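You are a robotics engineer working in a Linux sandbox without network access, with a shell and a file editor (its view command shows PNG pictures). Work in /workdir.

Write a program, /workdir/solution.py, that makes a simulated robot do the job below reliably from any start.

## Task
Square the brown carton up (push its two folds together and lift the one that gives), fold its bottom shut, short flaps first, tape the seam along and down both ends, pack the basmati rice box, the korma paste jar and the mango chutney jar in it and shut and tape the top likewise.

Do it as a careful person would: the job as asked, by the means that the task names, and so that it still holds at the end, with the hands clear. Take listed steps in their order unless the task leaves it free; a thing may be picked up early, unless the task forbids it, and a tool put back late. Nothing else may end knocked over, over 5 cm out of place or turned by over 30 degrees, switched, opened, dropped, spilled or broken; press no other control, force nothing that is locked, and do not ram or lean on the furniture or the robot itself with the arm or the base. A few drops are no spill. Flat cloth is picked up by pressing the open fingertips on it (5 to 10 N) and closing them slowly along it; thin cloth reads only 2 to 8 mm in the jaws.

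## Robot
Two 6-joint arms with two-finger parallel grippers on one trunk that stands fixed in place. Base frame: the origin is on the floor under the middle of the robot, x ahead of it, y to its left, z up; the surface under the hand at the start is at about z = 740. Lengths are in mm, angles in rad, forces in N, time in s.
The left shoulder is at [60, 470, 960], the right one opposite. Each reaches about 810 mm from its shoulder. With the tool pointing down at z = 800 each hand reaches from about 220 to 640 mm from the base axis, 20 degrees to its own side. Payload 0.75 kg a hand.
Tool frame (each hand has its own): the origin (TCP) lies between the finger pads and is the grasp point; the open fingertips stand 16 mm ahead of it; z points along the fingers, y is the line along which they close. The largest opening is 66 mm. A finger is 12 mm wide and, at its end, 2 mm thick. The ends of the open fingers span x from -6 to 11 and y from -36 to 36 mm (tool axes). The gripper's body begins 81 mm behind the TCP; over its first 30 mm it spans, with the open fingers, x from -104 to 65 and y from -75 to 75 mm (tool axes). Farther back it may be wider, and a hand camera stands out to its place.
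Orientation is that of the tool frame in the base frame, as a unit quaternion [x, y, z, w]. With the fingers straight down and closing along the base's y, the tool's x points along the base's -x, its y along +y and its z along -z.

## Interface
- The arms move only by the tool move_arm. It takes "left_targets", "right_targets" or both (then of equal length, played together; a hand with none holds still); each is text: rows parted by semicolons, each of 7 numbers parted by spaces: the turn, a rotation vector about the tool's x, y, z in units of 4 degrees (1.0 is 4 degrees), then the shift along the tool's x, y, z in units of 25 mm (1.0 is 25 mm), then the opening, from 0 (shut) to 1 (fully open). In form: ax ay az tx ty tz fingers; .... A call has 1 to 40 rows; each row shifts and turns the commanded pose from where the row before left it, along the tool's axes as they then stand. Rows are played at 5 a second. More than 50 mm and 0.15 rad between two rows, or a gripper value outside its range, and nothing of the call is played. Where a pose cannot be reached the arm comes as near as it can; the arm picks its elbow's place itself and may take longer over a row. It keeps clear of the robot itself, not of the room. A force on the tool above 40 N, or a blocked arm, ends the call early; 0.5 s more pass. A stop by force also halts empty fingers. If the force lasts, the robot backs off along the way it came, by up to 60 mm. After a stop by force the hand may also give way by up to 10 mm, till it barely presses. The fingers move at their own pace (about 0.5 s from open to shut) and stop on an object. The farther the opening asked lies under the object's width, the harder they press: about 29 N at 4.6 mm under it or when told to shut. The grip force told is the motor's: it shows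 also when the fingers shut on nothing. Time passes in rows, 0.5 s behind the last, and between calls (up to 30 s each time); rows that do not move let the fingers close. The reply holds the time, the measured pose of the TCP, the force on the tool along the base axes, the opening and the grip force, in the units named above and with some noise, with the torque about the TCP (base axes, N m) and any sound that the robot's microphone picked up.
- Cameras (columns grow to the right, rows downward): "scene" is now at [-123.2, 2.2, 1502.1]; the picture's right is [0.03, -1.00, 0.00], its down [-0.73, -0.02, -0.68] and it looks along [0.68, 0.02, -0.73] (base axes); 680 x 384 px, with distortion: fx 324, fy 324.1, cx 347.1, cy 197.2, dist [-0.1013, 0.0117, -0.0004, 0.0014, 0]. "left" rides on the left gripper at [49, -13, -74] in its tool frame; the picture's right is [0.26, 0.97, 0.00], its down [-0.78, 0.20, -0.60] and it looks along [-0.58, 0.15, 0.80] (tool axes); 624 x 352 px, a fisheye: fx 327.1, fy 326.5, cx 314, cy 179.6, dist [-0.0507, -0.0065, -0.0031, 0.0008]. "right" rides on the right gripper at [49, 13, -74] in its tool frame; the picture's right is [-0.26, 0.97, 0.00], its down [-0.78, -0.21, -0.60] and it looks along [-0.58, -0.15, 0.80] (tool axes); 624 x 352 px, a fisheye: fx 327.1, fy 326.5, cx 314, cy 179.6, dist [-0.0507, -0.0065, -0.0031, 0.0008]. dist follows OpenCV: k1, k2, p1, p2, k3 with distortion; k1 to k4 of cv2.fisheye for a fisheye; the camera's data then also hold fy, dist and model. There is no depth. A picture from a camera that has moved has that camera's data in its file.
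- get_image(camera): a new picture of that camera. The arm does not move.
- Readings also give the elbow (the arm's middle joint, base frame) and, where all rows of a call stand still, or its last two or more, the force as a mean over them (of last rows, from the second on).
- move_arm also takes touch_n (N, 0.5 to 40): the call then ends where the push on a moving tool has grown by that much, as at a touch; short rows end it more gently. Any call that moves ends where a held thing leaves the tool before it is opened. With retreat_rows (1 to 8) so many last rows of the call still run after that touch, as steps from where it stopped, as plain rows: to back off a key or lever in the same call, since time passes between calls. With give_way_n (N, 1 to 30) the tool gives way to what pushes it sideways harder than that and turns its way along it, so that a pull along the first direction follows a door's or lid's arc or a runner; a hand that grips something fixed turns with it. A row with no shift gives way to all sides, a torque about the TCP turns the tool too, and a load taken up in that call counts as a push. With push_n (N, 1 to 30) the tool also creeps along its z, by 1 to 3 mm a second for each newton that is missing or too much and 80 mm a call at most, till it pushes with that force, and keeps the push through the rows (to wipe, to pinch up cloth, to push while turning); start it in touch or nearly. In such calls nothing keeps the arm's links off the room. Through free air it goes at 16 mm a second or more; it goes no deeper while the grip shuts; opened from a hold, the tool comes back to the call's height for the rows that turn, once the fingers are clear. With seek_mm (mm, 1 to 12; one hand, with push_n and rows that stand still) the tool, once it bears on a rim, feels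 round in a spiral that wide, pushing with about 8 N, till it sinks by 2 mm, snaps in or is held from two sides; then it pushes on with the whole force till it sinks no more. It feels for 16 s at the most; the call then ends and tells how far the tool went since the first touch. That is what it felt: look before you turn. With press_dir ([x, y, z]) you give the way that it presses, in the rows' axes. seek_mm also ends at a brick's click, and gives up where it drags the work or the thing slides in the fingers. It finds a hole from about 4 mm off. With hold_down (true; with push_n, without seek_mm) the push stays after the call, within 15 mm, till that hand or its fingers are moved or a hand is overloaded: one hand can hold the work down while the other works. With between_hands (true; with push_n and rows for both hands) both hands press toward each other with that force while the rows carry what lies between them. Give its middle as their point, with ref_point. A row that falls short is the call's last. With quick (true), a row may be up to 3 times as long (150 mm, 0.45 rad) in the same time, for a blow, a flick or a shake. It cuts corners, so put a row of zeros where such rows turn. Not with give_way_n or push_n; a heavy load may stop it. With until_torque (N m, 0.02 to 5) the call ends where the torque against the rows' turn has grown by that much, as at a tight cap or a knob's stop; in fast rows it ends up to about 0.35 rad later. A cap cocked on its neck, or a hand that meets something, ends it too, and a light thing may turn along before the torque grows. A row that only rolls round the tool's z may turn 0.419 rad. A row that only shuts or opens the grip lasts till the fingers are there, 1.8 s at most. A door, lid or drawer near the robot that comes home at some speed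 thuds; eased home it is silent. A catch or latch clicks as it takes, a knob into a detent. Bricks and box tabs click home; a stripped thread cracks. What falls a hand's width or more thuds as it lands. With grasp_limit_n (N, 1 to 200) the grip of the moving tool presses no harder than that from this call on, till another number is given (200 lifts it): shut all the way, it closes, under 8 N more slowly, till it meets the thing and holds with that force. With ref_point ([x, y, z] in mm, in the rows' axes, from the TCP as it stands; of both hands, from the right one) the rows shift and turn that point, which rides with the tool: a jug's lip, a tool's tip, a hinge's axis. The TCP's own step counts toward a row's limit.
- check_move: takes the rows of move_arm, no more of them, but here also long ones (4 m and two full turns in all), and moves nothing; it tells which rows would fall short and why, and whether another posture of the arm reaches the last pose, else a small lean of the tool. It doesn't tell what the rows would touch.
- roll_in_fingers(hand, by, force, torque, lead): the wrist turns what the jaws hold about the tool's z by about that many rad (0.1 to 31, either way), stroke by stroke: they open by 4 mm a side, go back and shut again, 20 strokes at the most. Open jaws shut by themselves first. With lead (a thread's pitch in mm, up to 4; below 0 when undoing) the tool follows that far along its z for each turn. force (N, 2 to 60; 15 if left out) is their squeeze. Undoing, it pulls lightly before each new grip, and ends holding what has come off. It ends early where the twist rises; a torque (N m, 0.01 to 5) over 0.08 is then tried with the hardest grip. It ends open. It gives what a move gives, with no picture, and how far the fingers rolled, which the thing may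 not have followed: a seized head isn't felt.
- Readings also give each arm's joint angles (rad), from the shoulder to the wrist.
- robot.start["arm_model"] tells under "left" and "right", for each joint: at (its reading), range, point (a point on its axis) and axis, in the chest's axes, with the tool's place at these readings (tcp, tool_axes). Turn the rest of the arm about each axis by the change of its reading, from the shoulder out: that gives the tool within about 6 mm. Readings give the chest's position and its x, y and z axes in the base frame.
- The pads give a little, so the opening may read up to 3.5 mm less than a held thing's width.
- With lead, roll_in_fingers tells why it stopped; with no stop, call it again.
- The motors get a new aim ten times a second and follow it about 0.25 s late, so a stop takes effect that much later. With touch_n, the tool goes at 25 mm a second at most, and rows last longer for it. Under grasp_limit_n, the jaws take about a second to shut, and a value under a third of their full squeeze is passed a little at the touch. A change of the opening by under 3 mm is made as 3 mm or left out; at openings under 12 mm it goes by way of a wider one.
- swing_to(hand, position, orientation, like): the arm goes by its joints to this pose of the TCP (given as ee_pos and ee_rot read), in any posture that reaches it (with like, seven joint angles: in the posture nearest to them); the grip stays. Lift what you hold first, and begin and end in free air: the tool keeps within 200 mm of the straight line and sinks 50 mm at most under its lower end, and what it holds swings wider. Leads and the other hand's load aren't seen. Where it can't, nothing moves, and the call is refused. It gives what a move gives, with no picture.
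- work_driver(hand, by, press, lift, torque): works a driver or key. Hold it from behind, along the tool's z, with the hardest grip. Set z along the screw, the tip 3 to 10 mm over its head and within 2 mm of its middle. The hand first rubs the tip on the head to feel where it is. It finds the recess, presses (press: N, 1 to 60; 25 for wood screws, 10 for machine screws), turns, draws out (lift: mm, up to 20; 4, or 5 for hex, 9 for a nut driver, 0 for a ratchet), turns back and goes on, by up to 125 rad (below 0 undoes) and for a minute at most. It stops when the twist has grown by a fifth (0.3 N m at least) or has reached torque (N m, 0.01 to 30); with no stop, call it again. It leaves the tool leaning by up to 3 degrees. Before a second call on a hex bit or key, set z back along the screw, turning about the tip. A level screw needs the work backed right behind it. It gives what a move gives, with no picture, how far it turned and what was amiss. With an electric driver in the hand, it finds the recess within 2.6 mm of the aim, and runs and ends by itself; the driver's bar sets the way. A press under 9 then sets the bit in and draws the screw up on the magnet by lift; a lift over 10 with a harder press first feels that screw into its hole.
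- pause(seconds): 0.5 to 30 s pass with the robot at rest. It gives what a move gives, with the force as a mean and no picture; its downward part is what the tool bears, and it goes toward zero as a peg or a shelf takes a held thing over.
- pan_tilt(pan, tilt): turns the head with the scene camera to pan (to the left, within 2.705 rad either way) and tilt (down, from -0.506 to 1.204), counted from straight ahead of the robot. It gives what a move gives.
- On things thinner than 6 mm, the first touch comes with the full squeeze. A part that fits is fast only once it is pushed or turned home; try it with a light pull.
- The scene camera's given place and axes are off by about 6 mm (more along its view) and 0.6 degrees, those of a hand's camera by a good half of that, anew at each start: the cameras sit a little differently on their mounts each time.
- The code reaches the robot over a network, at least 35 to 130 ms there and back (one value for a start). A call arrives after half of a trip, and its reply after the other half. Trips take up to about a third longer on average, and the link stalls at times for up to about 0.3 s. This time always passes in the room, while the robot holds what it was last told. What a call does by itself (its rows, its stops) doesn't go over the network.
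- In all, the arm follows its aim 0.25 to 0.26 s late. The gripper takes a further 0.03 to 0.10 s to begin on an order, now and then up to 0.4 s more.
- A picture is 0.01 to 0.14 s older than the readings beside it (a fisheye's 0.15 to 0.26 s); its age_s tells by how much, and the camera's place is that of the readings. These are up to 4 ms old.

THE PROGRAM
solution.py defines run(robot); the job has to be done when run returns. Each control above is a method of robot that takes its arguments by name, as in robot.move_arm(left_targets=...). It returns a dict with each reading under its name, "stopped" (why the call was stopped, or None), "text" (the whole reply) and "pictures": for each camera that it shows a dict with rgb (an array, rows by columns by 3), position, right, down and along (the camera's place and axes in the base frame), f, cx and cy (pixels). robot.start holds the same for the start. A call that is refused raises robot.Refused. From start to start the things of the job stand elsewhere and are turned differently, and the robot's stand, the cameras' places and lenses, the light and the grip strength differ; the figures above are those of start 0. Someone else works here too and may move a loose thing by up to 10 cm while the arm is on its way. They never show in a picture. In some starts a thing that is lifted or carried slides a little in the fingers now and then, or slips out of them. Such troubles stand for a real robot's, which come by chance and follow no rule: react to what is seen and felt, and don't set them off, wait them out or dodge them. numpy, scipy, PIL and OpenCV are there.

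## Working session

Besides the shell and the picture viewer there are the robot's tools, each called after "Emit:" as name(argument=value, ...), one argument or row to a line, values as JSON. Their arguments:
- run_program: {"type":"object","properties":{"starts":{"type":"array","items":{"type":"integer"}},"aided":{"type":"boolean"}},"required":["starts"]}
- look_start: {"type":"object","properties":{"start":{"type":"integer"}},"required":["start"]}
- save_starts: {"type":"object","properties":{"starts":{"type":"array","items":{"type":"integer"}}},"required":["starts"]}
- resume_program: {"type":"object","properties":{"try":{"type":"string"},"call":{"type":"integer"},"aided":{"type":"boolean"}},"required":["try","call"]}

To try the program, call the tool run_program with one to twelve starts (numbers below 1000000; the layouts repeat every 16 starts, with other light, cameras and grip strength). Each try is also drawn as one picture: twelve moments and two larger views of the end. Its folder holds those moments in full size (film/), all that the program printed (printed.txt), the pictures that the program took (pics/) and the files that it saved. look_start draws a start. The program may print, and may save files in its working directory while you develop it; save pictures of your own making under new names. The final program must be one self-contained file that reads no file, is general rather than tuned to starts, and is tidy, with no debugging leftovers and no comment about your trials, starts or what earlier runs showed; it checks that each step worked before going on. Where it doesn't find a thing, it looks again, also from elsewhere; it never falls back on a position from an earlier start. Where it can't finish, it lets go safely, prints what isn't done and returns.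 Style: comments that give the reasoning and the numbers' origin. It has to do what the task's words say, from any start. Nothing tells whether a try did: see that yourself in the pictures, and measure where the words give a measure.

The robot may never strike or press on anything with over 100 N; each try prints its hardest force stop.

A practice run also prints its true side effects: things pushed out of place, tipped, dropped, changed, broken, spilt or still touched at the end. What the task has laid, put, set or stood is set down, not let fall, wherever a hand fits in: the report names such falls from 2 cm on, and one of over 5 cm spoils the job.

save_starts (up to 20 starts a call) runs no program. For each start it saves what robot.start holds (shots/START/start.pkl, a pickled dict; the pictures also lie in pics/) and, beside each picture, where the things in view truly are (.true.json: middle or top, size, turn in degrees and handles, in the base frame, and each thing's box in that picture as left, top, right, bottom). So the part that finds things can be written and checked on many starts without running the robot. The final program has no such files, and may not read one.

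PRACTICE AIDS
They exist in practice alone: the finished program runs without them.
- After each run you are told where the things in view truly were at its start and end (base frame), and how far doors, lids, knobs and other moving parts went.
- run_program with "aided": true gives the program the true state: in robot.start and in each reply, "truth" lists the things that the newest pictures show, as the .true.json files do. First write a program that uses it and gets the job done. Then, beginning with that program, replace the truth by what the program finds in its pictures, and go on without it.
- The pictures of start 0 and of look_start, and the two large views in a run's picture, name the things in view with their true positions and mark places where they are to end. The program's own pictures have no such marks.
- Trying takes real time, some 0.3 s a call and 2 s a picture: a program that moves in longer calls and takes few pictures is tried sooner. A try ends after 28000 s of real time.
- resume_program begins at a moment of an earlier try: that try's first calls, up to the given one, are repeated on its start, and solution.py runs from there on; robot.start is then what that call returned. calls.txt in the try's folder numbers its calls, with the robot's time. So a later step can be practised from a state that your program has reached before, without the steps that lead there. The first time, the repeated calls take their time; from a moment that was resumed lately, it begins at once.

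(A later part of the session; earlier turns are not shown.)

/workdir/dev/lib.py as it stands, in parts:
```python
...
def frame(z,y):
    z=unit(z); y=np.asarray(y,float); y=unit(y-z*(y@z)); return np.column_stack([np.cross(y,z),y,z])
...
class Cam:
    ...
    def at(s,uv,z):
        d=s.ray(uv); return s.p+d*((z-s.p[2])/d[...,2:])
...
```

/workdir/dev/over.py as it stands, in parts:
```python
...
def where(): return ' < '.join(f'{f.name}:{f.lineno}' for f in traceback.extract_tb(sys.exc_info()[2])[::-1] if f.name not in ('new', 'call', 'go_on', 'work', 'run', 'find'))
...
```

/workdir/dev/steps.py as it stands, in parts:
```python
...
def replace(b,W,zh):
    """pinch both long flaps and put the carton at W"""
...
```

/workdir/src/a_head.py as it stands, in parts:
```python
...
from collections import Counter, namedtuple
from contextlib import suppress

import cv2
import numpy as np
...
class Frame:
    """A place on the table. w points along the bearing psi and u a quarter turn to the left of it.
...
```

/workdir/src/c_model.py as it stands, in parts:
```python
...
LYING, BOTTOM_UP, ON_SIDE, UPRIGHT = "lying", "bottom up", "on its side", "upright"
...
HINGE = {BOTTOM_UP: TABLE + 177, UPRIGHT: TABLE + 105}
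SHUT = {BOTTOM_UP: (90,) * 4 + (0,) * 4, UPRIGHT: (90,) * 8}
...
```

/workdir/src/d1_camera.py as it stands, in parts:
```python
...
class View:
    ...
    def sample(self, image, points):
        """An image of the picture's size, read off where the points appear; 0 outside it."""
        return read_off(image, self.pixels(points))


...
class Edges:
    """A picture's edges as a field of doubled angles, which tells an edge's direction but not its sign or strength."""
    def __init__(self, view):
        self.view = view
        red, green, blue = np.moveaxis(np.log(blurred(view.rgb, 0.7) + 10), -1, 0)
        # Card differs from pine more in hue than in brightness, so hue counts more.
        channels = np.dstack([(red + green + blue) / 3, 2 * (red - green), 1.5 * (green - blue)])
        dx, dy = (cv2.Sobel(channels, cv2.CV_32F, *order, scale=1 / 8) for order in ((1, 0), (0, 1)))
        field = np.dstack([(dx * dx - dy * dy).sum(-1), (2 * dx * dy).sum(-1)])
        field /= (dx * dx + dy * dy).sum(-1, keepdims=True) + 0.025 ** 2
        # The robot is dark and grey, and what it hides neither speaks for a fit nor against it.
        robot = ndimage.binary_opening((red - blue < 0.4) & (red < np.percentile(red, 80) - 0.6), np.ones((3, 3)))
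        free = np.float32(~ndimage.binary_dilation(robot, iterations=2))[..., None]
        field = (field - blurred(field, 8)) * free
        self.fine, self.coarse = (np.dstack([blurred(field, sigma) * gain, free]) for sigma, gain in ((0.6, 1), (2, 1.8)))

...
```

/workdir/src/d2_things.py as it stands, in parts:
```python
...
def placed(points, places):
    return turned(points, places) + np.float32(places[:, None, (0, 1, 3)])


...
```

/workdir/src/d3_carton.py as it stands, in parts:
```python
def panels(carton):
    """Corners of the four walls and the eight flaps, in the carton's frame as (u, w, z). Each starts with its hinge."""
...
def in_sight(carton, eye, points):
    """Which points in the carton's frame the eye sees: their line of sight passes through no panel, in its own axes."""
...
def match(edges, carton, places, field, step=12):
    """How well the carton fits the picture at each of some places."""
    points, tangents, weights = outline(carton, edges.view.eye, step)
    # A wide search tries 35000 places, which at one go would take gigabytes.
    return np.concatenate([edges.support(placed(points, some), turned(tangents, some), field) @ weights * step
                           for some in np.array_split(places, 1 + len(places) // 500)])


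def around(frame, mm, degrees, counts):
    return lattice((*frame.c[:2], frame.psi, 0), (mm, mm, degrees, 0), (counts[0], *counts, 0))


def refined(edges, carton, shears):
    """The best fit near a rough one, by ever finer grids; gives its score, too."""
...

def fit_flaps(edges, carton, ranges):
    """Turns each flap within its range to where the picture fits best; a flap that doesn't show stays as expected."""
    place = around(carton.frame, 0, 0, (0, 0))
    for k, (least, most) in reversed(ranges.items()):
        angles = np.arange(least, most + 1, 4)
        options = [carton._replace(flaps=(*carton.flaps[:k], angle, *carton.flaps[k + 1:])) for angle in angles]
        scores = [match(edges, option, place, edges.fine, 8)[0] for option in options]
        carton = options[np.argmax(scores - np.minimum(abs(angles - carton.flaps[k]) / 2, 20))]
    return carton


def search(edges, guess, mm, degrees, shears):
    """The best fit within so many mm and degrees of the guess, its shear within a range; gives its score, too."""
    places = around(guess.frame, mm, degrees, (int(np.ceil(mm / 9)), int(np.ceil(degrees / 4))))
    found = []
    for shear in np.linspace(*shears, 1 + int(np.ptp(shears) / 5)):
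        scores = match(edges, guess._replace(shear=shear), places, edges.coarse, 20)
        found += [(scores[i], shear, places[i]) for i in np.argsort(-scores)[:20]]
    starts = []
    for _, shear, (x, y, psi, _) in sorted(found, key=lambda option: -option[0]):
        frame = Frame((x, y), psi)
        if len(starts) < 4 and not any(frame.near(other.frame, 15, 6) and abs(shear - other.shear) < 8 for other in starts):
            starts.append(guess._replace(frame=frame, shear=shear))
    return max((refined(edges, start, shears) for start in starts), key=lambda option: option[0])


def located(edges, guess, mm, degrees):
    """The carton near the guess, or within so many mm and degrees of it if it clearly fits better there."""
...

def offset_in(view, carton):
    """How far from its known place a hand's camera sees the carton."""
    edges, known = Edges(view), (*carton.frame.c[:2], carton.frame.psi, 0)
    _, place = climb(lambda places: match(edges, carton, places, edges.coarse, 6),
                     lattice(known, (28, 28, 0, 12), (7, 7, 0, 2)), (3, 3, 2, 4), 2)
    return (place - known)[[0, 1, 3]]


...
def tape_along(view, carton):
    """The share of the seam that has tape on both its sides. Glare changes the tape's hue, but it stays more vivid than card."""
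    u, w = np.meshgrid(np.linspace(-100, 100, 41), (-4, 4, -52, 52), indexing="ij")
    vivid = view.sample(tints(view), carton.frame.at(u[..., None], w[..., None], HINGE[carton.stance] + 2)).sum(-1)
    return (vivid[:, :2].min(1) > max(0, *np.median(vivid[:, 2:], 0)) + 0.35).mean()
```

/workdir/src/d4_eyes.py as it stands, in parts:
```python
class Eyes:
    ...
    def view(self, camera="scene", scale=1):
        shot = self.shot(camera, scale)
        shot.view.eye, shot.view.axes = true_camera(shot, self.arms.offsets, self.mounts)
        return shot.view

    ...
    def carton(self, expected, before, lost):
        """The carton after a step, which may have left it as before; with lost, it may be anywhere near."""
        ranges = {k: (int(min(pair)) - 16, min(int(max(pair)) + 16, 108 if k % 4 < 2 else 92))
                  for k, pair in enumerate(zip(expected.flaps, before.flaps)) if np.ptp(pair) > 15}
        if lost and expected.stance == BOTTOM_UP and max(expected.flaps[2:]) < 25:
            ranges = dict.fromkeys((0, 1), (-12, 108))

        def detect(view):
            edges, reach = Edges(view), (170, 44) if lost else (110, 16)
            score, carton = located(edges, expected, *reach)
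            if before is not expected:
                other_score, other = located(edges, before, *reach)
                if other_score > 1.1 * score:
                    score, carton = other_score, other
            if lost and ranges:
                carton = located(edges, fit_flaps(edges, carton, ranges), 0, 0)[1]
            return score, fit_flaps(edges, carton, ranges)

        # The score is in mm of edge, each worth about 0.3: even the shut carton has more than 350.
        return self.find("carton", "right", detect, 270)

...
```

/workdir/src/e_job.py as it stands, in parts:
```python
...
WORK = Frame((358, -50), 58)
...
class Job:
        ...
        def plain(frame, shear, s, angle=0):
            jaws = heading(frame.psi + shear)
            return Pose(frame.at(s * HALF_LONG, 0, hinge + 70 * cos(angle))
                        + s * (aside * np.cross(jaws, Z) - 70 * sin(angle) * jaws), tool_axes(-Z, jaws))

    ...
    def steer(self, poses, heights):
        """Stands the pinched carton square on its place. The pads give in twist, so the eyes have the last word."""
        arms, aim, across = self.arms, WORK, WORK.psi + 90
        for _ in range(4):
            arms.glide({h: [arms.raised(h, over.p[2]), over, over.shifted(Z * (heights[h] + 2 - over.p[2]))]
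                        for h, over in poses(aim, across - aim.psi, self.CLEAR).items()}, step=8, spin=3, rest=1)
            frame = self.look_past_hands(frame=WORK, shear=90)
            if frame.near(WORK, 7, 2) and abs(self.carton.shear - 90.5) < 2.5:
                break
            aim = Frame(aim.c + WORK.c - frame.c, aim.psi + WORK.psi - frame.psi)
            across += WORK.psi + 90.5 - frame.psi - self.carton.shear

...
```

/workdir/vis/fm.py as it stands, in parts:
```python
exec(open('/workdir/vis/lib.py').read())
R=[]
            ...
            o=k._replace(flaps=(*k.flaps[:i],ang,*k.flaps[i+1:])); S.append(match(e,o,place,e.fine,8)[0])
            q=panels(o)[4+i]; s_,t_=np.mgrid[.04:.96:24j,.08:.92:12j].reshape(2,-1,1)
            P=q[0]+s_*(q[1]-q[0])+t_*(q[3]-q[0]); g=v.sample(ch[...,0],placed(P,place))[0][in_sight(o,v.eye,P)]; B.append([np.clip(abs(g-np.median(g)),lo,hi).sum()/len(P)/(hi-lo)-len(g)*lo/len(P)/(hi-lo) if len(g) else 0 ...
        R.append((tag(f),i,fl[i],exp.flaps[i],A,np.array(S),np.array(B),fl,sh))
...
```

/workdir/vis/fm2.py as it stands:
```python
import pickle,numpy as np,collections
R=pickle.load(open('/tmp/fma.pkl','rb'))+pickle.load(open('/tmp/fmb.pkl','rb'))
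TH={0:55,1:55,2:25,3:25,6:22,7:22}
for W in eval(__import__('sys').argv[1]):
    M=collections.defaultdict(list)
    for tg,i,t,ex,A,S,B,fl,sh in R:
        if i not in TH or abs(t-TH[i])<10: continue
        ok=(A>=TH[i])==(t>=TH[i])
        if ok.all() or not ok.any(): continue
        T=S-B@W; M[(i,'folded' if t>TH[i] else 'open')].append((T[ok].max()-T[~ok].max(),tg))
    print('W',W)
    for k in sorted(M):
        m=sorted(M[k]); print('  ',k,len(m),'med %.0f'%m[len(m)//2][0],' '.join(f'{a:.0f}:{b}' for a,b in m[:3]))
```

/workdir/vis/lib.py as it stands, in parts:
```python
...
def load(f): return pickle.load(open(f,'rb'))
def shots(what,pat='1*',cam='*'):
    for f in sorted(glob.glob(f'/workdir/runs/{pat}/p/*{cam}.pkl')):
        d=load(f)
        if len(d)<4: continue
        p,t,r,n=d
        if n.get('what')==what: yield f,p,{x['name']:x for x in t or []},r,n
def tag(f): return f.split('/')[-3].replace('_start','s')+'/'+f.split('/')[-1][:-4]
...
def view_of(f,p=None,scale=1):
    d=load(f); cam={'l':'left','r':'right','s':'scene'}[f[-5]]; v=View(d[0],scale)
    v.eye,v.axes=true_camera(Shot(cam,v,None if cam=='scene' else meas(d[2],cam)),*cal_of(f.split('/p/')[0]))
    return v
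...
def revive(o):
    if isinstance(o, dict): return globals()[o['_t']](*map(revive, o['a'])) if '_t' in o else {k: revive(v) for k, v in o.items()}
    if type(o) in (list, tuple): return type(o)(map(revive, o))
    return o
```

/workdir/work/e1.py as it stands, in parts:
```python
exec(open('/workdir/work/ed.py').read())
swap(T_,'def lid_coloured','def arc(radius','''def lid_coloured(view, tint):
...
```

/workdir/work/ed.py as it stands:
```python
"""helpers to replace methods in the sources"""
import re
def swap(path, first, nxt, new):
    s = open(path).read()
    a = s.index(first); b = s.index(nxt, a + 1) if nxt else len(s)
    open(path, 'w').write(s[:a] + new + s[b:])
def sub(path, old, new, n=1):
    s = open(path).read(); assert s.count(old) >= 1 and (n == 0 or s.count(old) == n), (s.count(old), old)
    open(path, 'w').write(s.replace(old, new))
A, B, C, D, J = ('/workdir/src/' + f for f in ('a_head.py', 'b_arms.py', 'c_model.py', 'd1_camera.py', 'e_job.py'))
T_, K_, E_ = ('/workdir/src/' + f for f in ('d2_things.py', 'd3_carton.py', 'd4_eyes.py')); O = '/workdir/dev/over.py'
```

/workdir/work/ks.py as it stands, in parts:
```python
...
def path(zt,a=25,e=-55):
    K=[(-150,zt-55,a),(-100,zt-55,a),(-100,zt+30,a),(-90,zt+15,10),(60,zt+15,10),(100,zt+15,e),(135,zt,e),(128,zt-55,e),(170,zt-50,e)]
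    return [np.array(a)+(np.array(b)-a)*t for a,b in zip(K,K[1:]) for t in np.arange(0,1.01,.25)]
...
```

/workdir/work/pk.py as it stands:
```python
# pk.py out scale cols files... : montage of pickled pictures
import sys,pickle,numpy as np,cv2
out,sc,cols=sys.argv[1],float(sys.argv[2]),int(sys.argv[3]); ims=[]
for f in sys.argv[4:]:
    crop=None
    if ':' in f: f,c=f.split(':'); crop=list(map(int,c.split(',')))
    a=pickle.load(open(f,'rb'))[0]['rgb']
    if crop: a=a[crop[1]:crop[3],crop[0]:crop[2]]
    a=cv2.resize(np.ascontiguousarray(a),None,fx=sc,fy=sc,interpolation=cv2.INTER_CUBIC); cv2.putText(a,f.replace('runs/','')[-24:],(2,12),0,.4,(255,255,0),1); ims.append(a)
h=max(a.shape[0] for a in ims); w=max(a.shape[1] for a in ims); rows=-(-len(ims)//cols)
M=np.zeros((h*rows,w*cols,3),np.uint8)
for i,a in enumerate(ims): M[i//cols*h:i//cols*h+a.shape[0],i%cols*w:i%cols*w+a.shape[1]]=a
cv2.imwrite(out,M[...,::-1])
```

```bash
cd /workdir && python3 vis/fm2.py '[(0,600,0),(0,1000,0),(0,0,1000)]' | grep -v "^   ([1237]"; python3 - <<'E'
import pickle,numpy as np,collections
R=pickle.load(open('/tmp/fma.pkl','rb'))+pickle.load(open('/tmp/fmb.pkl','rb'))
for W in ((0,0,0),(0,300,0),(0,600,0),(0,1000,0),(0,0,600),(0,0,1000)):
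    bad=[]
    for tg,i,t,ex,A,S,B,fl,sh in R:
        a=A[np.argmax(S-B@W-np.minimum(abs(A-ex)/2,20))]
        if abs(a-np.clip(t,A[0],A[-1]))>12: bad.append(f'{tg}#{i}:{a}/{t:.0f}')
    print(W,len(bad),' '.join(bad[:9]))
print([(r[0],round(r[2])) for r in R if r[1]==0 and r[0] in('131s43/226s','131s53/248s','131s53/291s')])
E
```

```text
W (0, 600, 0)
   (0, 'folded') 81 med 75 -42:149s43/166s 15:154s95/184s 28:155s103/200s
   (0, 'open') 16 med 218 -2:148s76/220s 2:131s43/226s 5:131s53/248s
   (6, 'folded') 10 med 336 234:130s54/480s 272:130s46/384s 293:131s54/381s
   (6, 'open') 54 med 143 46:131s52/350s 55:131s52/328s 56:136s68/300s
W (0, 1000, 0)
   (0, 'folded') 81 med 106 -103:149s43/166s 24:130s50/193s 49:148s78/179s
   (0, 'open') 16 med 316 -38:148s76/220s -12:131s43/226s -8:131s53/248s
   (6, 'folded') 10 med 386 250:130s54/480s 321:130s46/384s 326:131s54/381s
   (6, 'open') 54 med 183 80:131s52/350s 88:131s52/328s 102:136s68/394s
W (0, 0, 1000)
   (0, 'folded') 81 med 107 -91:149s43/166s 47:154s95/184s 58:150s76/164s
   (0, 'open') 16 med 332 -6:131s43/226s -2:131s53/248s 6:131s53/291s
   (6, 'folded') 10 med 300 220:130s46/384s 226:130s54/480s 246:138s44/395s
   (6, 'open') 54 med 133 43:136s68/394s 51:131s52/350s 56:131s52/328s
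(0, 0, 0) 134 130s40/316s#3:64/90 130s40/380s#4:78/-37 130s41/283s#3:64/90 130s41/346s#5:38/-38 130s42/214s#3:64/90 130s42/300s#5:38/-36 130s42/318s#5:38/-36 130s45/213s#3:64/90 130s45/276s#5:38/-36
(0, 300, 0) 95 130s40/316s#3:64/90 130s41/283s#3:64/90 130s42/214s#3:64/90 130s42/300s#5:38/-36 130s45/213s#3:64/90 130s45/276s#5:38/-36 130s45/300s#5:38/-35 130s45/417s#6:60/90 130s45/417s#7:32/90
(0, 600, 0) 103 130s40/316s#3:64/90 130s41/283s#3:64/90 130s42/214s#3:64/90 130s45/213s#3:64/90 130s45/417s#6:60/90 130s45/417s#7:32/90 130s45/488s#6:60/90 130s46/258s#3:64/90 130s46/448s#6:60/90
(0, 1000, 0) 113 130s40/316s#3:64/90 130s41/283s#3:64/90 130s42/214s#3:64/90 130s45/213s#3:64/90 130s45/417s#6:60/90 130s45/417s#7:32/90 130s45/488s#6:60/90 130s46/258s#3:64/90 130s46/448s#6:60/90
(0, 0, 600) 118 130s40/316s#3:64/90 130s41/283s#3:64/90 130s41/346s#5:38/-38 130s42/214s#3:64/90 130s42/300s#5:38/-36 130s45/213s#3:64/90 130s45/276s#5:38/-36 130s45/300s#5:38/-35 130s45/417s#6:60/90
(0, 0, 1000) 136 130s40/316s#3:64/90 130s41/283s#3:64/90 130s41/346s#5:38/-38 130s42/214s#2:32/90 130s42/214s#3:64/90 130s45/213s#3:64/90 130s45/276s#5:38/-36 130s45/300s#5:38/-35 130s45/417s#6:60/90
[('131s43/226s', 36), ('131s53/248s', 38), ('131s53/291s', 38)]
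```

```bash
cd /workdir && python3 work/pk.py work/a.png 2.5 3 runs/149_start43/p/166s.pkl:260,110,440,290 runs/148_start76/p/220s.pkl:260,110,440,290 runs/130_start50/p/193s.pkl:260,110,440,290; python3 - <<'E'
import pickle,numpy as np,collections
R=pickle.load(open('/tmp/fma.pkl','rb'))+pickle.load(open('/tmp/fmb.pkl','rb'))
for r in R:
    if r[1]==0 and r[0] in('149s43/166s','148s76/220s','130s50/193s'): print(r[0],np.round(r[7]),r[8],' '.join(f'{a}:{s-r[5].min():.0f}/{b:.2f}' for a,s,b in list(zip(r[4],r[5],r[6][:,1]))[1::2]))
E
```

```text
130s50/193s [99. 99.  0.  0.  0.  0.  0.  0.] 87.4 -12:0/0.28 -4:5/0.40 4:58/0.44 12:128/0.44 20:112/0.48 28:36/0.54 36:9/0.57 44:17/0.61 52:27/0.60 60:24/0.60 68:23/0.58 76:11/0.52 84:15/0.46 92:83/0.40 100:126/0.33
148s76/220s [35. 27.  0.  0.  0.  0.  0.  0.] 84.7 -12:12/0.12 -4:0/0.12 4:68/0.15 12:52/0.16 20:40/0.17 28:178/0.16 36:232/0.15 44:172/0.20 52:99/0.18 60:62/0.17 68:66/0.16 76:104/0.12 84:163/0.13 92:181/0.06 100:148/0.04
149s43/166s [88. 58.  0.  0.  0.  0.  0.  0.] 87.4 -12:12/0.07 -4:15/0.14 4:48/0.24 12:60/0.31 20:25/0.33 28:0/0.34 36:49/0.35 44:89/0.34 52:80/0.35 60:78/0.34 68:80/0.32 76:92/0.27 84:103/0.25 92:84/0.21 100:22/0.18
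```

View /workdir/work/a.png

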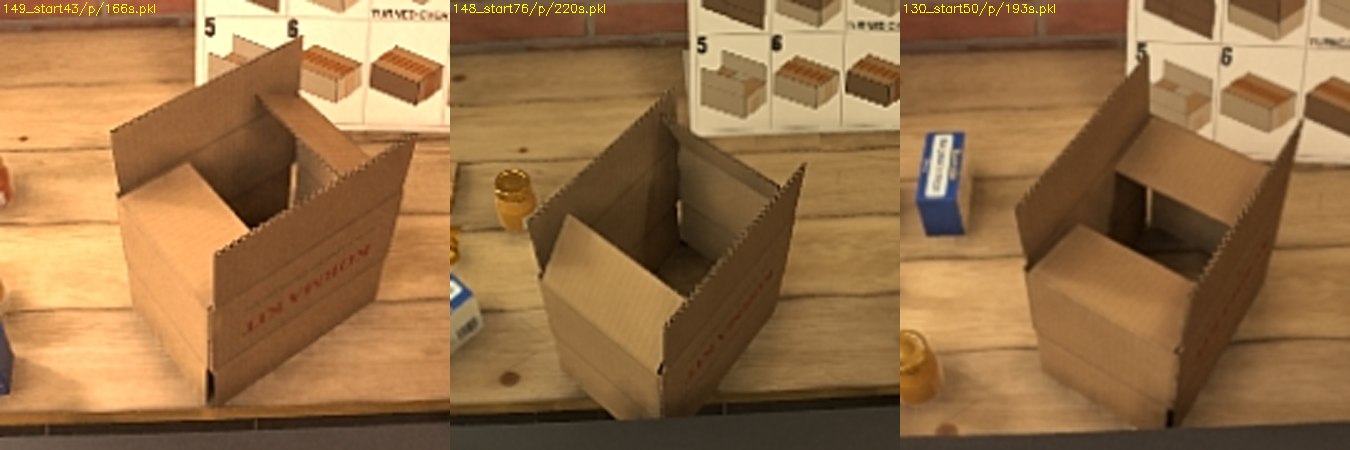

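```bash
cd /workdir && python3 - <<'E'
import re
s=open('/workdir/vis/fm.py').read()
a=s.index("P=q[0]+s_*"); b=s.index("\n",a)
s=s[:a]+"P=q[0]+s_*(q[1]-q[0])+t_*(q[3]-q[0]); g=np.where(in_sight(o,v.eye,P),v.sample(ch[...,0],placed(P,place))[0],np.nan).reshape(20,10); D=np.concatenate([abs(np.diff(g,axis=x)).ravel() for x in (0,1)]); B.append([np.nansum(np.clip(D,lo,hi)-lo)/(hi-lo) for lo,hi in ((.04,.1),(.06,.16),(.1,.2))])"+s[b:]
s=s.replace("np.mgrid[.04:.96:24j,.08:.92:12j]","np.mgrid[.06:.94:20j,.13:.87:10j]")
open('/workdir/vis/fm.py','w').write(s)
E
(python3 vis/fm.py '13*' a & python3 vis/fm.py '1[45]*' b; wait); python3 vis/fm2.py '[(5,0,0),(0,5,0),(0,10,0),(0,0,10)]'
```

```text
339
538
W (5, 0, 0)
   (0, 'folded') 81 med 151 -20:149s43/166s 80:154s95/184s 89:150s76/164s
   (0, 'open') 16 med 221 -0:131s53/248s 7:131s43/226s 8:131s53/291s
   (1, 'folded') 74 med 276 133:130s40/233s 167:155s102/164s 169:154s82/208s
   (1, 'open') 16 med 413 -27:134s43/184s -27:135s43/184s -23:133s43/184s
   (2, 'folded') 45 med 322 191:149s77/185s 230:130s53/218s 236:136s62/189s
   (2, 'open') 17 med 419 120:131s53/216s 167:131s53/238s 182:131s43/194s
   (3, 'folded') 45 med 635 255:153s85/205s 306:136s63/212s 342:149s76/165s
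   (3, 'open') 17 med 705 183:133s43/206s 553:149s43/176s 554:131s43/194s
   (6, 'folded') 10 med 548 339:130s54/480s 418:131s54/381s 441:130s46/384s
   (6, 'open') 54 med 153 92:131s52/328s 97:136s68/394s 103:131s47/344s
   (7, 'folded') 10 med 328 205:140s58/440s 214:136s58/440s 265:148s74/426s
   (7, 'open') 54 med 1119 446:130s54/457s 697:148s73/368s 707:136s68/300s
W (0, 5, 0)
   (0, 'folded') 81 med 111 20:149s43/166s 47:155s103/200s 48:154s95/184s
   (0, 'open') 16 med 188 16:131s53/248s 19:131s43/226s 23:131s53/291s
   (1, 'folded') 74 med 235 140:130s40/233s 148:155s99/166s 154:150s72/214s
   (1, 'open') 16 med 306 59:134s43/184s 59:135s43/184s 61:133s43/184s
   (2, 'folded') 45 med 254 121:149s77/185s 153:130s53/218s 182:136s62/189s
   (2, 'open') 17 med 411 89:131s53/216s 123:131s53/238s 127:131s53/324s
   (3, 'folded') 45 med 432 209:136s63/212s 212:153s85/205s 234:149s76/165s
   (3, 'open') 17 med 627 189:133s43/206s 457:149s43/176s 515:131s43/194s
   (6, 'folded') 10 med 409 257:130s54/480s 321:130s46/384s 327:131s54/381s
   (6, 'open') 54 med 127 39:136s44/346s 56:136s68/394s 63:148s79/466s
   (7, 'folded') 10 med 275 163:140s58/440s 172:136s58/440s 204:148s74/426s
   (7, 'open') 54 med 847 473:136s68/300s 480:148s73/368s 487:130s54/457s
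W (0, 10, 0)
   (0, 'folded') 81 med 195 -10:149s43/166s 89:155s76/174s 118:155s76/260s
   (0, 'open') 16 med 286 9:131s53/248s 17:131s43/226s 18:131s53/291s
   (1, 'folded') 74 med 356 230:150s64/196s 231:150s74/147s 238:130s40/233s
   (1, 'open') 16 med 506 6:134s43/184s 6:135s43/184s 13:133s43/184s
   (2, 'folded') 45 med 355 156:149s77/185s 225:130s53/218s 239:130s42/149s
   (2, 'open') 17 med 627 147:131s53/216s 204:131s53/238s 220:131s53/270s
   (3, 'folded') 45 med 713 307:153s85/205s 333:136s63/212s 368:149s76/165s
   (3, 'open') 17 med 1023 248:133s43/206s 744:149s43/176s 910:149s43/186s
   (6, 'folded') 10 med 592 304:130s54/480s 410:131s54/381s 444:130s46/384s
   (6, 'open') 54 med 217 64:136s44/346s 114:136s68/394s 115:148s79/466s
   (7, 'folded') 10 med 340 210:140s58/440s 231:136s58/440s 283:148s74/426s
   (7, 'open') 54 med 1445 638:148s73/368s 655:136s68/300s 665:148s73/378s
W (0, 0, 10)
   (0, 'folded') 81 med 148 19:149s43/166s 45:155s76/174s 69:155s103/200s
   (0, 'open') 16 med 247 21:131s53/248s 22:131s43/226s 29:131s53/291s
   (1, 'folded') 74 med 276 161:150s72/214s 180:153s82/178s 189:130s55/193s
   (1, 'open') 16 med 384 126:133s43/184s 130:134s43/184s 130:135s43/184s
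   (2, 'folded') 45 med 278 101:149s77/185s 130:130s53/218s 187:130s47/190s
   (2, 'open') 17 med 519 75:131s53/216s 117:131s53/324s 129:131s53/270s
   (3, 'folded') 45 med 513 226:136s63/212s 247:136s57/219s 251:136s44/177s
   (3, 'open') 17 med 894 165:133s43/206s 630:149s43/176s 677:149s43/186s
   (6, 'folded') 10 med 462 229:130s54/480s 299:130s46/384s 314:131s54/381s
   (6, 'open') 54 med 173 16:136s44/346s 60:148s79/466s 62:136s68/394s
   (7, 'folded') 10 med 300 153:140s58/440s 174:136s58/440s 248:148s74/426s
   (7, 'open') 54 med 1048 413:136s68/300s 422:148s73/368s 450:148s73/378s
```

```bash
cd /workdir && python3 - <<'E'
exec(open('/workdir/work/ed.py').read())
swap(K_,'def fit_flaps(edges, carton, ranges):','def search(edges','''def crossing(edges, carton, k):
    """How many mm of edge the picture shows across a flap's face: steps of brightness in a grid of 7 mm."""
    corner, beside, _, ahead = panels(carton)[4 + k]
    s, t = np.mgrid[0.06:0.94:20j, 0.13:0.87:10j].reshape(2, -1, 1)
    points = corner + s * (beside - corner) + t * (ahead - corner)
    bright = edges.view.sample(edges.bright, carton.frame.at(*points.T[..., None]))
    bright = np.where(in_sight(carton, edges.view.eye, points), bright, np.nan).reshape(20, 10)
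    # Shading and grain make steps of up to 6 per cent.
    return sum(np.nansum(np.interp(abs(np.diff(bright, axis=axis)), (0.06, 0.16), (0, 7))) for axis in (0, 1))


def fit_flaps(edges, carton, ranges):
    """Turns each flap within its range to where the picture fits best; a flap that doesn't show stays as expected.

    A line of sight meets the arc of a flap's edge twice, but only at the true angle is its face plain.
    """
    place = around(carton.frame, 0, 0, (0, 0))
    for k, (least, most) in reversed(ranges.items()):
        angles = np.arange(least, most + 1, 4)
        options = [carton._replace(flaps=(*carton.flaps[:k], angle, *carton.flaps[k + 1:])) for angle in angles]
        scores = [match(edges, option, place, edges.fine, 8)[0] - crossing(edges, option, k) for option in options]
        carton = options[np.argmax(scores - np.minimum(abs(angles - carton.flaps[k]) / 2, 20))]
    return carton


''')
sub(D,'''        # Card differs from pine more in hue than in brightness, so hue counts more.
        channels = np.dstack([(red + green + blue) / 3, 2''','''        self.bright = (red + green + blue) / 3
        # Card differs from pine more in hue than in brightness, so hue counts more.
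        channels = np.dstack([self.bright, 2''')
E
cat > vis/fe.py <<'E'
exec(open('/workdir/vis/lib.py').read())
TH={0:55,1:55,2:25,3:25,4:-14,5:-14,6:22,7:22}; n_=0
class E(Eyes):
    def __init__(s,v): s.v=v
    def find(s,what,hand,detect,least,view=None): s.sc,c=detect(s.v); return c
for j,(f,p,t,r,n) in enumerate(shots('carton',sys.argv[1],'s')):
    tf=f[:-5]+'.true'
    if not os.path.exists(tf) or j%2!=int(sys.argv[2]): continue
    st,c,psi,sh,fl,tilt,z=load(tf)
    exp,bef,lost=revive(n['args'])
    if st not in HINGE or tilt>3 or max(abs(np.subtract(exp.flaps,bef.flaps)))<=15: continue
    o=E(view_of(f)).carton(exp,bef,lost); n_+=1
    up=range(4) if st==BOTTOM_UP else range(4,8)
    if max(abs(o.flaps[i]-fl[i]) for i in up)>14: print(tag(f),'L'*lost,[round(o.flaps[i]) for i in up],[round(fl[i]) for i in up],'WRONG'*any((o.flaps[i]>TH[i])!=(fl[i]>TH[i]) for i in up))
print(n_)
E
(python3 vis/fe.py '1[3-5]*' 0 > /tmp/a & python3 vis/fe.py '1[3-5]*' 1 > /tmp/b; wait); cat /tmp/a /tmp/b | sed 's/, /,/g' | sort | paste - - | cut -c1-130
```

```text
130s40/316s  [90,90,88,64] [91,91,90,90] 	130s41/283s  [90,90,88,68] [90,91,90,90] 
130s42/214s  [90,90,88,68] [91,91,90,90] 	130s45/213s  [90,90,88,68] [91,90,90,90] 
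130s45/417s  [90,90,60,32] [90,90,90,90] 	130s45/488s  [90,90,60,88] [90,90,90,90] 
130s46/258s  [90,90,88,64] [91,91,90,90] 	130s46/384s  [-27,37,44,52] [87,88,47,53] WRONG
130s46/448s L [90,90,60,36] [90,90,90,90] 	130s47/267s  [90,90,88,64] [91,90,90,90] 
130s50/265s  [90,90,92,60] [90,90,90,90] 	130s50/323s L [90,90,88,60] [90,90,90,90] 
130s50/402s  [90,90,88,60] [90,90,90,90] 	130s53/283s  [90,90,32,64] [91,90,90,90] 
130s54/240s L [90,90,92,60] [91,90,90,90] 	130s54/320s  [90,90,90,64] [90,90,90,90] 
130s55/266s  [90,90,88,64] [91,90,90,90] 	130s55/462s L [90,57,56,36] [90,90,90,90] 
131s43/226s L [36,20,0,0] [36,18,-15,-2] 	131s47/254s  [90,90,88,60] [91,91,90,90] 
131s48/282s  [90,90,88,64] [90,91,90,90] 	131s48/414s  [-23,89,48,52] [89,91,47,53] WRONG
131s48/492s  [90,90,60,40] [90,91,90,90] 	131s49/300s  [90,90,28,64] [91,90,90,90] 
131s49/503s  [90,90,64,32] [90,91,90,90] 	131s51/229s  [90,90,88,64] [90,90,90,90] 
131s51/300s  [90,90,90,60] [90,90,90,90] 	131s51/369s  [90,90,90,64] [90,90,90,90] 
131s51/440s  [90,90,90,64] [90,90,90,90] 	131s52/235s  [90,90,88,64] [90,91,90,90] 
131s52/449s  [90,90,64,32] [90,91,90,90] 	131s53/248s L [32,24,0,0] [38,21,-14,-2] 
131s53/291s L [40,20,0,0] [38,22,-16,-2] 	131s54/238s  [90,90,88,68] [91,91,90,90] 
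131s54/381s  [-27,37,44,52] [88,91,47,53] WRONG	131s55/272s  [90,90,88,64] [91,91,90,90] 
131s55/485s  [90,90,60,32] [90,91,90,90] 	131s56/303s  [90,90,88,64] [91,92,90,90] 
131s56/523s  [90,90,64,92] [90,92,90,90] 	133s43/184s L [32,104,0,0] [35,18,-9,-2] WRONG
134s43/184s L [108,104,0,0] [35,18,-9,-2] WRONG	135s43/184s L [108,104,0,0] [35,18,-9,-2] WRONG
136s43/260s  [90,90,88,64] [91,90,90,90] 	136s44/253s  [90,90,88,64] [90,90,90,90] 
136s44/477s  [90,90,64,36] [90,91,90,90] 	136s50/262s  [90,90,92,64] [90,90,90,90] 
136s53/300s  [90,90,32,68] [90,91,90,90] 	136s57/295s  [90,90,88,64] [91,91,90,90] 
136s58/228s  [90,90,88,64] [90,90,90,90] 	136s58/298s  [90,90,90,68] [90,90,90,90] 
136s58/518s  [90,90,60,92] [90,91,90,90] 	136s58/590s  [90,90,60,88] [90,91,90,90] 
136s58/664s  [90,90,60,90] [90,91,90,90] 	136s58/735s  [90,90,60,90] [90,91,90,90] 
136s58/806s  [90,90,60,90] [90,91,90,90] 	136s61/225s  [90,90,88,64] [91,91,90,90] 
136s61/442s  [90,90,60,32] [90,91,90,90] 	136s62/265s  [90,90,88,64] [90,90,90,90] 
136s63/290s  [90,90,88,64] [91,91,90,90] 	136s64/283s  [90,90,88,64] [90,90,90,90] 
136s64/320s  [-35,-51,0,0] [-37,-36,2,1] 	136s67/224s  [90,90,88,64] [90,90,90,90] 
136s68/245s  [90,90,88,64] [90,90,90,90] 	136s68/496s  [90,90,64,32] [90,91,90,90] 
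138s44/475s  [90,90,64,36] [90,91,90,90] 	140s58/440s L [-27,37,48,48] [88,91,48,53] WRONG
140s58/518s  [90,90,60,32] [90,91,90,90] 	148s69/303s  [90,90,32,68] [90,91,90,90] 
148s71/278s  [90,90,88,64] [91,90,90,90] 	148s72/302s  [90,90,92,64] [90,91,90,90] 
148s72/510s  [90,90,64,32] [90,92,90,90] 	148s73/313s  [90,90,80,68] [91,91,90,90] 
148s74/284s  [90,90,88,64] [90,91,90,90] 	148s74/426s  [-27,85,48,48] [89,92,48,53] WRONG
148s75/252s  [90,90,88,64] [90,90,90,90] 	148s75/476s  [90,90,60,36] [90,91,90,90] 
148s76/336s  [90,90,92,64] [90,90,90,90] 	148s76/552s L [90,90,60,32] [90,91,90,90] 
148s77/142s L [80,40,0,0] [37,34,-6,-2] WRONG	148s78/264s  [90,90,88,64] [90,90,90,90] 
148s78/479s  [90,90,64,36] [90,91,90,90] 	148s79/328s  [90,90,88,64] [90,91,90,90] 
148s80/287s  [90,90,88,64] [91,90,90,90] 	148s80/426s  [-23,37,48,48] [89,92,47,53] WRONG
148s80/506s  [90,90,64,32] [90,91,90,90] 	149s43/208s  [84,100,4,4] [102,102,1,1] 
149s73/242s  [86,92,0,0] [101,101,1,0] 	149s77/146s L [-12,40,0,0] [38,41,-1,-2] 
153	153s82/264s  [90,90,92,60] [90,90,90,90] 
153s85/277s L [90,90,32,64] [91,90,90,90] 	164
```

```bash
cd /workdir && cat > vis/fe2.py <<'E'
exec(open('/workdir/vis/lib.py').read())
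class E(Eyes):
    def __init__(s,v): s.v=v
    def find(s,what,hand,detect,least,view=None): s.sc,c=detect(s.v); return c
if sys.argv[1]=='old': crossing=lambda *a:0
j=0
for f,p,t,r,n in shots('carton','1[3-5]*','s'):
    tf=f[:-5]+'.true'
    if not os.path.exists(tf): continue
    st,c,psi,sh,fl,tilt,z=load(tf)
    exp,bef,lost=revive(n['args'])
    if st!=BOTTOM_UP or tilt>3 or max(fl[2:4])>20 or max(fl[:2])<8 or (min(fl[:2])>80 and not lost): continue
    j+=1
    if sys.argv[1] in '01' and j%2!=int(sys.argv[1]): continue
    o=E(view_of(f)).carton(exp,bef,lost)
    bad=any((o.flaps[i]>55)!=(fl[i]>55) for i in (0,1)) 
    if bad or max(abs(o.flaps[i]-fl[i]) for i in (0,1))>14 or abs(o.shear-sh)>6: print(tag(f),'L'*lost,[round(x) for x in exp.flaps[:2]+bef.flaps[:2]],[round(x) for x in o.flaps[:2]],round(o.shear),'true',[round(x) for x in fl[:4]],round(sh),'WRONG'*bad)
print(j)
E
(python3 vis/fe2.py old > /tmp/a & python3 vis/fe2.py new > /tmp/b; wait); cat /tmp/a /tmp/b
```

```text
148s77/142s L [86, 86, 0, 0] [76, 36] 90 true [37, 34, -6, -2] 86 WRONG
148s77/152s  [76, 36, 76, 36] [76, 36] 90 true [37, 34, -6, -4] 79 WRONG
148s77/162s L [76, 36, 76, 36] [76, 44] 90 true [37, 34, -6, -4] 79 WRONG
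148s77/172s L [76, 44, 76, 44] [76, 44] 90 true [37, 34, -6, -4] 79 WRONG
148s77/182s L [76, 44, 76, 44] [76, 44] 90 true [37, 34, -6, -4] 79 WRONG
148s77/193s  [76, 44, 76, 44] [76, 44] 90 true [37, 33, -6, -4] 79 WRONG
49
133s43/184s L [86, 86, 0, 0] [32, 104] 74 true [35, 18, -9, -2] 76 WRONG
133s43/197s L [28, 0, 28, 0] [100, 24] 90 true [6, 22, -9, -1] 83 WRONG
133s43/206s L [28, 0, 28, 0] [100, 24] 90 true [6, 22, -9, -1] 83 WRONG
133s43/215s L [28, 0, 28, 0] [100, 24] 90 true [6, 22, -9, -1] 83 WRONG
134s43/184s L [86, 86, 0, 0] [108, 104] 90 true [35, 18, -9, -2] 76 WRONG
135s43/184s L [86, 86, 0, 0] [108, 104] 90 true [35, 18, -9, -2] 76 WRONG
148s77/142s L [86, 86, 0, 0] [80, 40] 90 true [37, 34, -6, -2] 86 WRONG
148s77/152s  [76, 36, 76, 36] [76, 36] 90 true [37, 34, -6, -4] 79 WRONG
148s77/162s L [76, 36, 76, 36] [100, 44] 90 true [37, 34, -6, -4] 79 WRONG
148s77/172s L [76, 44, 76, 44] [100, 44] 90 true [37, 34, -6, -4] 79 WRONG
148s77/182s L [76, 44, 76, 44] [104, 44] 90 true [37, 34, -6, -4] 79 WRONG
148s77/193s  [76, 44, 76, 44] [76, 44] 90 true [37, 33, -6, -4] 79 WRONG
148s77/203s L [76, 44, 76, 44] [108, 44] 90 true [37, 33, -6, -4] 79 WRONG
149s77/146s L [86, 86, 0, 0] [-12, 40] 83 true [38, 41, -1, -2] 84 
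49
```

```bash
cd /workdir && cat > vis/fe3.py <<'E'
exec(open('/workdir/vis/lib.py').read())
from itertools import product
R=[];j=0
for f,p,t,r,n in shots('carton','1[3-5]*','s'):
    tf=f[:-5]+'.true'
    if not os.path.exists(tf): continue
    st,c,psi,sh,fl,tilt,z=load(tf)
    exp,bef,lost=revive(n['args'])
    if st!=BOTTOM_UP or tilt>3 or max(fl[2:4])>20 or exp.stance!=st: continue
    if not lost and max(abs(np.subtract(exp.flaps,bef.flaps)))<=15: continue
    j+=1
    if j%2!=int(sys.argv[1]): continue
    t0=time.time(); e=Edges(view_of(f)); k=max((located(e,g._replace(frame=Frame(c,psi)),0,0) for g in (exp,bef) if g.stance==st),key=lambda o:o[0])[1]
    O=[]
    for pair in product((0,32,64,96),repeat=2):
        o=located(e,k._replace(flaps=(*pair,*k.flaps[2:])),0,0)[1]
        o=fit_flaps(e,o,{i:(a-16,a+12) for i,a in enumerate(pair)})
        s,o=refined(e,o,(o.shear-4,o.shear+4))
        O.append((s,crossing(e,o,0)+crossing(e,o,1),*o.flaps[:2],o.shear,*pair))
    R.append((tag(f),lost,fl,sh,np.array(O),time.time()-t0))
pickle.dump(R,open(f'/tmp/fe{sys.argv[1]}.pkl','wb'))
E
(timeout 570 python3 vis/fe3.py 0 & timeout 570 python3 vis/fe3.py 1; wait); cat > vis/fe4.py <<'E'
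import pickle,numpy as np
R=pickle.load(open('/tmp/fe0.pkl','rb'))+pickle.load(open('/tmp/fe1.pkl','rb')); print(len(R),np.mean([r[-1] for r in R]))
for W in (0,.5,1):
  for use in ((0,32,64,96),(0,32,96)):
    M={0:[],1:[]}
    for tg,lost,fl,sh,O,_ in R:
        O=O[np.isin(O[:,5],use)&np.isin(O[:,6],use)]
        if min(abs(np.array(fl[:2])-55))<8: continue
        T=O[:,0]-W*O[:,1]; ok=((O[:,2:4]>55)==(np.array(fl[:2])>55)).all(1)
        M[int(min(fl[:2])>55)].append((T[ok].max()-T[~ok].max(),tg))
    print(W,len(use),*[f'| {"folded" if k else "open"} {len(m)} med {sorted(m)[len(m)//2][0]:.0f} '+' '.join(f'{a:.0f}:{b}' for a,b in sorted(m)[:4]) for k,m in M.items()])
E
python3 vis/fe4.py
```

```text
113 6.276715831419008
0 4 | open 26 med 300 7:133s43/197s 7:133s43/215s 17:133s43/206s 62:148s77/142s | folded 83 med 39 -22:150s72/214s -16:131s52/151s -13:155s102/164s -12:131s51/144s
0 3 | open 26 med 311 7:133s43/197s 7:133s43/215s 17:133s43/206s 63:148s77/142s | folded 83 med 39 -108:149s64/192s -87:149s64/212s -22:150s72/214s -16:131s52/151s
0.5 4 | open 26 med 370 -99:133s43/206s -78:133s43/197s -41:133s43/215s 84:148s77/142s | folded 83 med 104 39:150s72/214s 49:155s77/148s 52:148s76/247s 56:150s79/187s
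0.5 3 | open 26 med 373 -99:133s43/206s -73:133s43/197s -41:133s43/215s 84:148s77/142s | folded 83 med 104 -99:149s64/192s -77:149s64/212s 39:150s72/214s 49:155s77/148s
1 4 | open 26 med 452 -278:133s43/197s -205:133s43/206s -192:133s43/215s 105:148s77/142s | folded 83 med 168 98:154s96/198s 101:150s72/214s 101:150s79/187s 104:155s77/148s
1 3 | open 26 med 455 -261:133s43/197s -205:133s43/206s -192:133s43/215s 105:148s77/142s | folded 83 med 168 -153:149s64/192s -67:149s64/212s 98:154s96/198s 101:150s72/214s
```

```bash
cd /workdir && head -30 src/a_head.py | grep import && python3 - <<'E'
exec(open('/workdir/work/ed.py').read())
sub(K_,'''def offset_in(view, carton):''','''def fit_short_flaps(edges, carton):
    """The bottom's short flaps at any angles. Folded, they hold the carton square, so each pair gets a fit of its own."""
    options = []
    for pair in product((0, 32, 64, 96), repeat=2):
        option = located(edges, carton._replace(flaps=(*pair, *carton.flaps[2:])), 0, 0)[1]
        option = fit_flaps(edges, option, {k: (angle - 16, angle + 12) for k, angle in enumerate(pair)})
        score, option = refined(edges, option, (option.shear - 4, option.shear + 4))
        options.append((score - crossing(edges, option, 0) - crossing(edges, option, 1), option))
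    return max(options, key=lambda option: option[0])[1]


def offset_in(view, carton):''')
sub(E_,'''        if lost and expected.stance == BOTTOM_UP and max(expected.flaps[2:]) < 25:
            ranges = dict.fromkeys((0, 1), (-12, 108))
''','')
sub(E_,'''            if lost and ranges:
''','''            if carton.stance == BOTTOM_UP and max(expected.flaps[2:]) < 25 and (lost or ranges):
                return score, fit_short_flaps(edges, carton)
            if expected.flaps == SHUT.get(carton.stance) and tape_along(view, carton) > 0.9:
                return score, carton._replace(flaps=expected.flaps)
            if lost and ranges:
''')
sub(A,'from contextlib import suppress\n','from contextlib import suppress\nfrom itertools import product\n')
E
sed -i 's/if st not in HINGE or tilt>3 or max(abs(np.subtract(exp.flaps,bef.flaps)))<=15: continue/if st not in HINGE or tilt>3 or (max(abs(np.subtract(exp.flaps,bef.flaps)))<=15 and not (lost and st==BOTTOM_UP)): continue/; s/up=range(4) if st==BOTTOM_UP else range(4,8)/up=range(4) if st==BOTTOM_UP else range(4,8) if fl[6]<20 else (6,7)/' vis/fe.py
(timeout 575 python3 vis/fe.py '1[3-5]*' 0 > /tmp/a & timeout 575 python3 vis/fe.py '1[3-5]*' 1 > /tmp/b; wait); cat /tmp/a /tmp/b | sed 's/, /,/g' | sort | paste - - | cut -c1-130
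```

```text
from collections import Counter, namedtuple
from contextlib import suppress
import cv2
import numpy as np
from scipy import ndimage, spatial
from scipy.spatial.transform import Rotation
130s50/265s  [90,90,92,60] [90,90,90,90] 	130s50/323s L [90,90,88,60] [90,90,90,90] 
130s55/462s L [56,36] [90,90] 	131s53/248s L [32,24,0,0] [38,21,-14,-2] 
131s53/291s L [36,24,0,0] [38,22,-16,-2] 	133s43/206s L [76,20,0,0] [6,22,-9,-1] WRONG
136s58/228s  [90,90,88,64] [90,90,90,90] 	136s58/518s  [60,92] [90,90] 
136s58/590s  [60,88] [90,90] 	136s58/664s  [60,90] [90,90] 
136s58/735s  [60,90] [90,90] 	136s58/806s  [60,90] [90,90] 
156	
```

```bash
cd /workdir && python3 - <<'E'
exec(open('/workdir/work/ed.py').read())
sub(J,"arms, aim, across = self.arms, WORK, WORK.psi + 90","arms, aim, across = self.arms, WORK, WORK.psi + 93")
sub(J,"abs(self.carton.shear - 90.5) < 2.5","abs(self.carton.shear - 90) < 2.5")
sub(J,"across += WORK.psi + 90.5 - frame.psi - self.carton.shear","across += WORK.psi - frame.psi + 0.7 * (90 - self.carton.shear)")
E
tail -qn1 /tmp/a /tmp/b; (python3 vis/fe.py '1[3-5]*' 0 > /tmp/a 2>&1 &) ; (python3 vis/fe.py '1[3-5]*' 1 > /tmp/b 2>&1 &); grep -n "^== \|^-- " runs/153_start86/log.txt | head -20 | tr '\n' ' '; W=200 ./sl 86 2 6 153 | cut -c1-190 | grep -v score | tail -42
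```

```text
156
1:-- @3 4:== 1 calibrate @3 t=5 real 4 16:-- @39 23:== 2 make_room @39 t=85 real 82 44:-- @61 51:== 3 make_room @61 t=118 real 111 61:-- @72 64:== 4 right_good @72 t=133 real 123 69:-- @82 76:== 5 make_room @82 t=145 real 133 87:-- @94 90:== 6 right_good @94 t=160 real 145 95:-- @104 102:== 7 make_room @104 t=173 real 157 115:-- @117 118:== 8 right_good @117 t=191 real 172 123:-- @127 130:== 9 make_room @127 t=203 real 185 143:-- @140 146:== 10 right_good @140 t=222 real 199  [63] goods 0.3s: r [499.5 -24.8 0. ] 80 err [9.5 3.2] 0 z 773 tilt 0 | k [386. 223. 0.] 0 err [14. 0.] 0 z 773 tilt 0 | m [499. 167. 0.] 0 err [6. 0.] 0 z 773 tilt 0
== 3 make_room @61 t=118 real 111
 [64] room 0.1s: 
 [65] l [490 -17 973] e[-5 3 -13] F[-11 11 -3] w66.0 | (445,-205) 0 lw=2
 [66] l [492 -17 844] e[-3 3 -10] F[-13 15 0] w66.0 | (445,-205) 0 lw=2
make_room: the rice box is not under the hand
!! [67] the rice box is not under the hand :: good_under_hand:1115 < pick:1364 < make_room:1495
 [69] l [494 -19 1008] e[-1 0 -32] F[7 -8 -2] w66.0 | (445,-205) 0 lw=2
 [70] r [299 -470 1052] e[-1 0 -8] F[0 0 -6] w66.0 | (445,-205) 0 lw=2
 [71] l [302 469 1056] e[-193 489 16] F[8 0 3] w66.0 | 
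 [72] r [299 -470 1052] e[-1 0 -8] F[0 -1 -5] w66.0 | 
-- @72
 [73] carton 0.7s: lying [452.7 -208.7] psi 0.2 sh 2 flaps [0 0 0 0 0 0 0 0] | err [-3.7 7.7] 0.2 true sh 2 [0 0 0 0 0 0 0 0] tilt 0
== 4 right_good @72 t=133 real 123
 [75] room 0.1s: 
 [76] l [539 14 875] e[-7 3 -12] F[-11 12 1] w66.0 | (445,-205) -0 lw=2
 [79] l [553 7 875] e[-4 2 -7] F[0 2 3] w66.0 | (445,-205) 0 lw=2
 [82] l [303 470 1056] e[-255 464 174] F[7 0 2] w66.0 | 
-- @82
 [83] carton 0.3s: lying [453.2 -208.7] psi 0.2 sh 2 flaps [0 0 0 0 0 0 0 0] | err [-3.7 8.2] 0.2 true sh 2 [0 0 0 0 0 0 0 0] tilt 0
 [84] goods 0.3s: r [591. -21.8 0. ] 79 err [11. 5.2] 2 z 773 tilt 0 | k [386. 223. 0.] 0 err [14. 0.] 0 z 773 tilt 0 | m [496. 169. 0.] 0 err [3. 2.] 0 z 773 tilt 0
== 5 make_room @82 t=145 real 133
 [85] room 0.1s: 
 [86] l [580 -14 970] e[-2 0 -12] F[-9 8 0] w66.0 | (445,-205) 0 lw=2
 [87] l [577 -11 849] e[-6 3 -11] F[-10 11 2] w66.0 | (445,-205) -0 lw=2
 [88] l [583 -14 848] e[-6 3 -12] F[-14 15 3] w66.0 | (445,-205) -0 lw=2
make_room: the rice box is not under the hand
!! [89] the rice box is not under the hand :: good_under_hand:1115 < pick:1364 < make_room:1495
 [91] l [589 -17 1003] e[0 0 -37] F[7 -7 -4] w66.0 | (445,-205) 0 lw=2
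 [92] r [299 -470 1052] e[-1 0 -8] F[1 0 -5] w66.0 | (445,-205) 0 lw=2
 [93] l [302 470 1056] e[-286 487 16] F[6 0 3] w66.0 | 
 [94] r [299 -470 1052] e[-1 0 -8] F[0 -1 -5] w66.0 | 
-- @94
 [95] carton 0.7s: lying [452.7 -208.7] psi 0.2 sh 2 flaps [0 0 0 0 0 0 0 0]
== 6 right_good @94 t=160 real 145
 [97] room 0.1s: 
 [98] l [533 42 885] e[-4 1 -10] F[-11 13 1] w66.0 | (445,-205) 0 lw=2
 [101] l [537 38 885] e[-2 3 -10] F[-12 15 0] w66.0 | (445,-205) 0 lw=2
 [104] l [302 470 1056] e[-236 435 161] F[8 -1 2] w66.0 | 
-- @104
 [105] carton 0.3s: lying [452.8 -208.7] psi 0.2 sh 2 flaps [0 0 0 0 0 0 0 0] | err [-3.7 7.8] 0.2 true sh 2 [0 0 0 0 0 0 0 0] tilt 0
 [106] goods 0.3s: r [591. -21.8 0. ] 79 err [11. 5.2] 2 z 773 tilt 0 | k [380. 223. 0.] 0 err [8. 0.] 0 z 773 tilt 0 | m [498. 167. 0.] 0 err [5. 0.] 0 z 773 tilt 0
```

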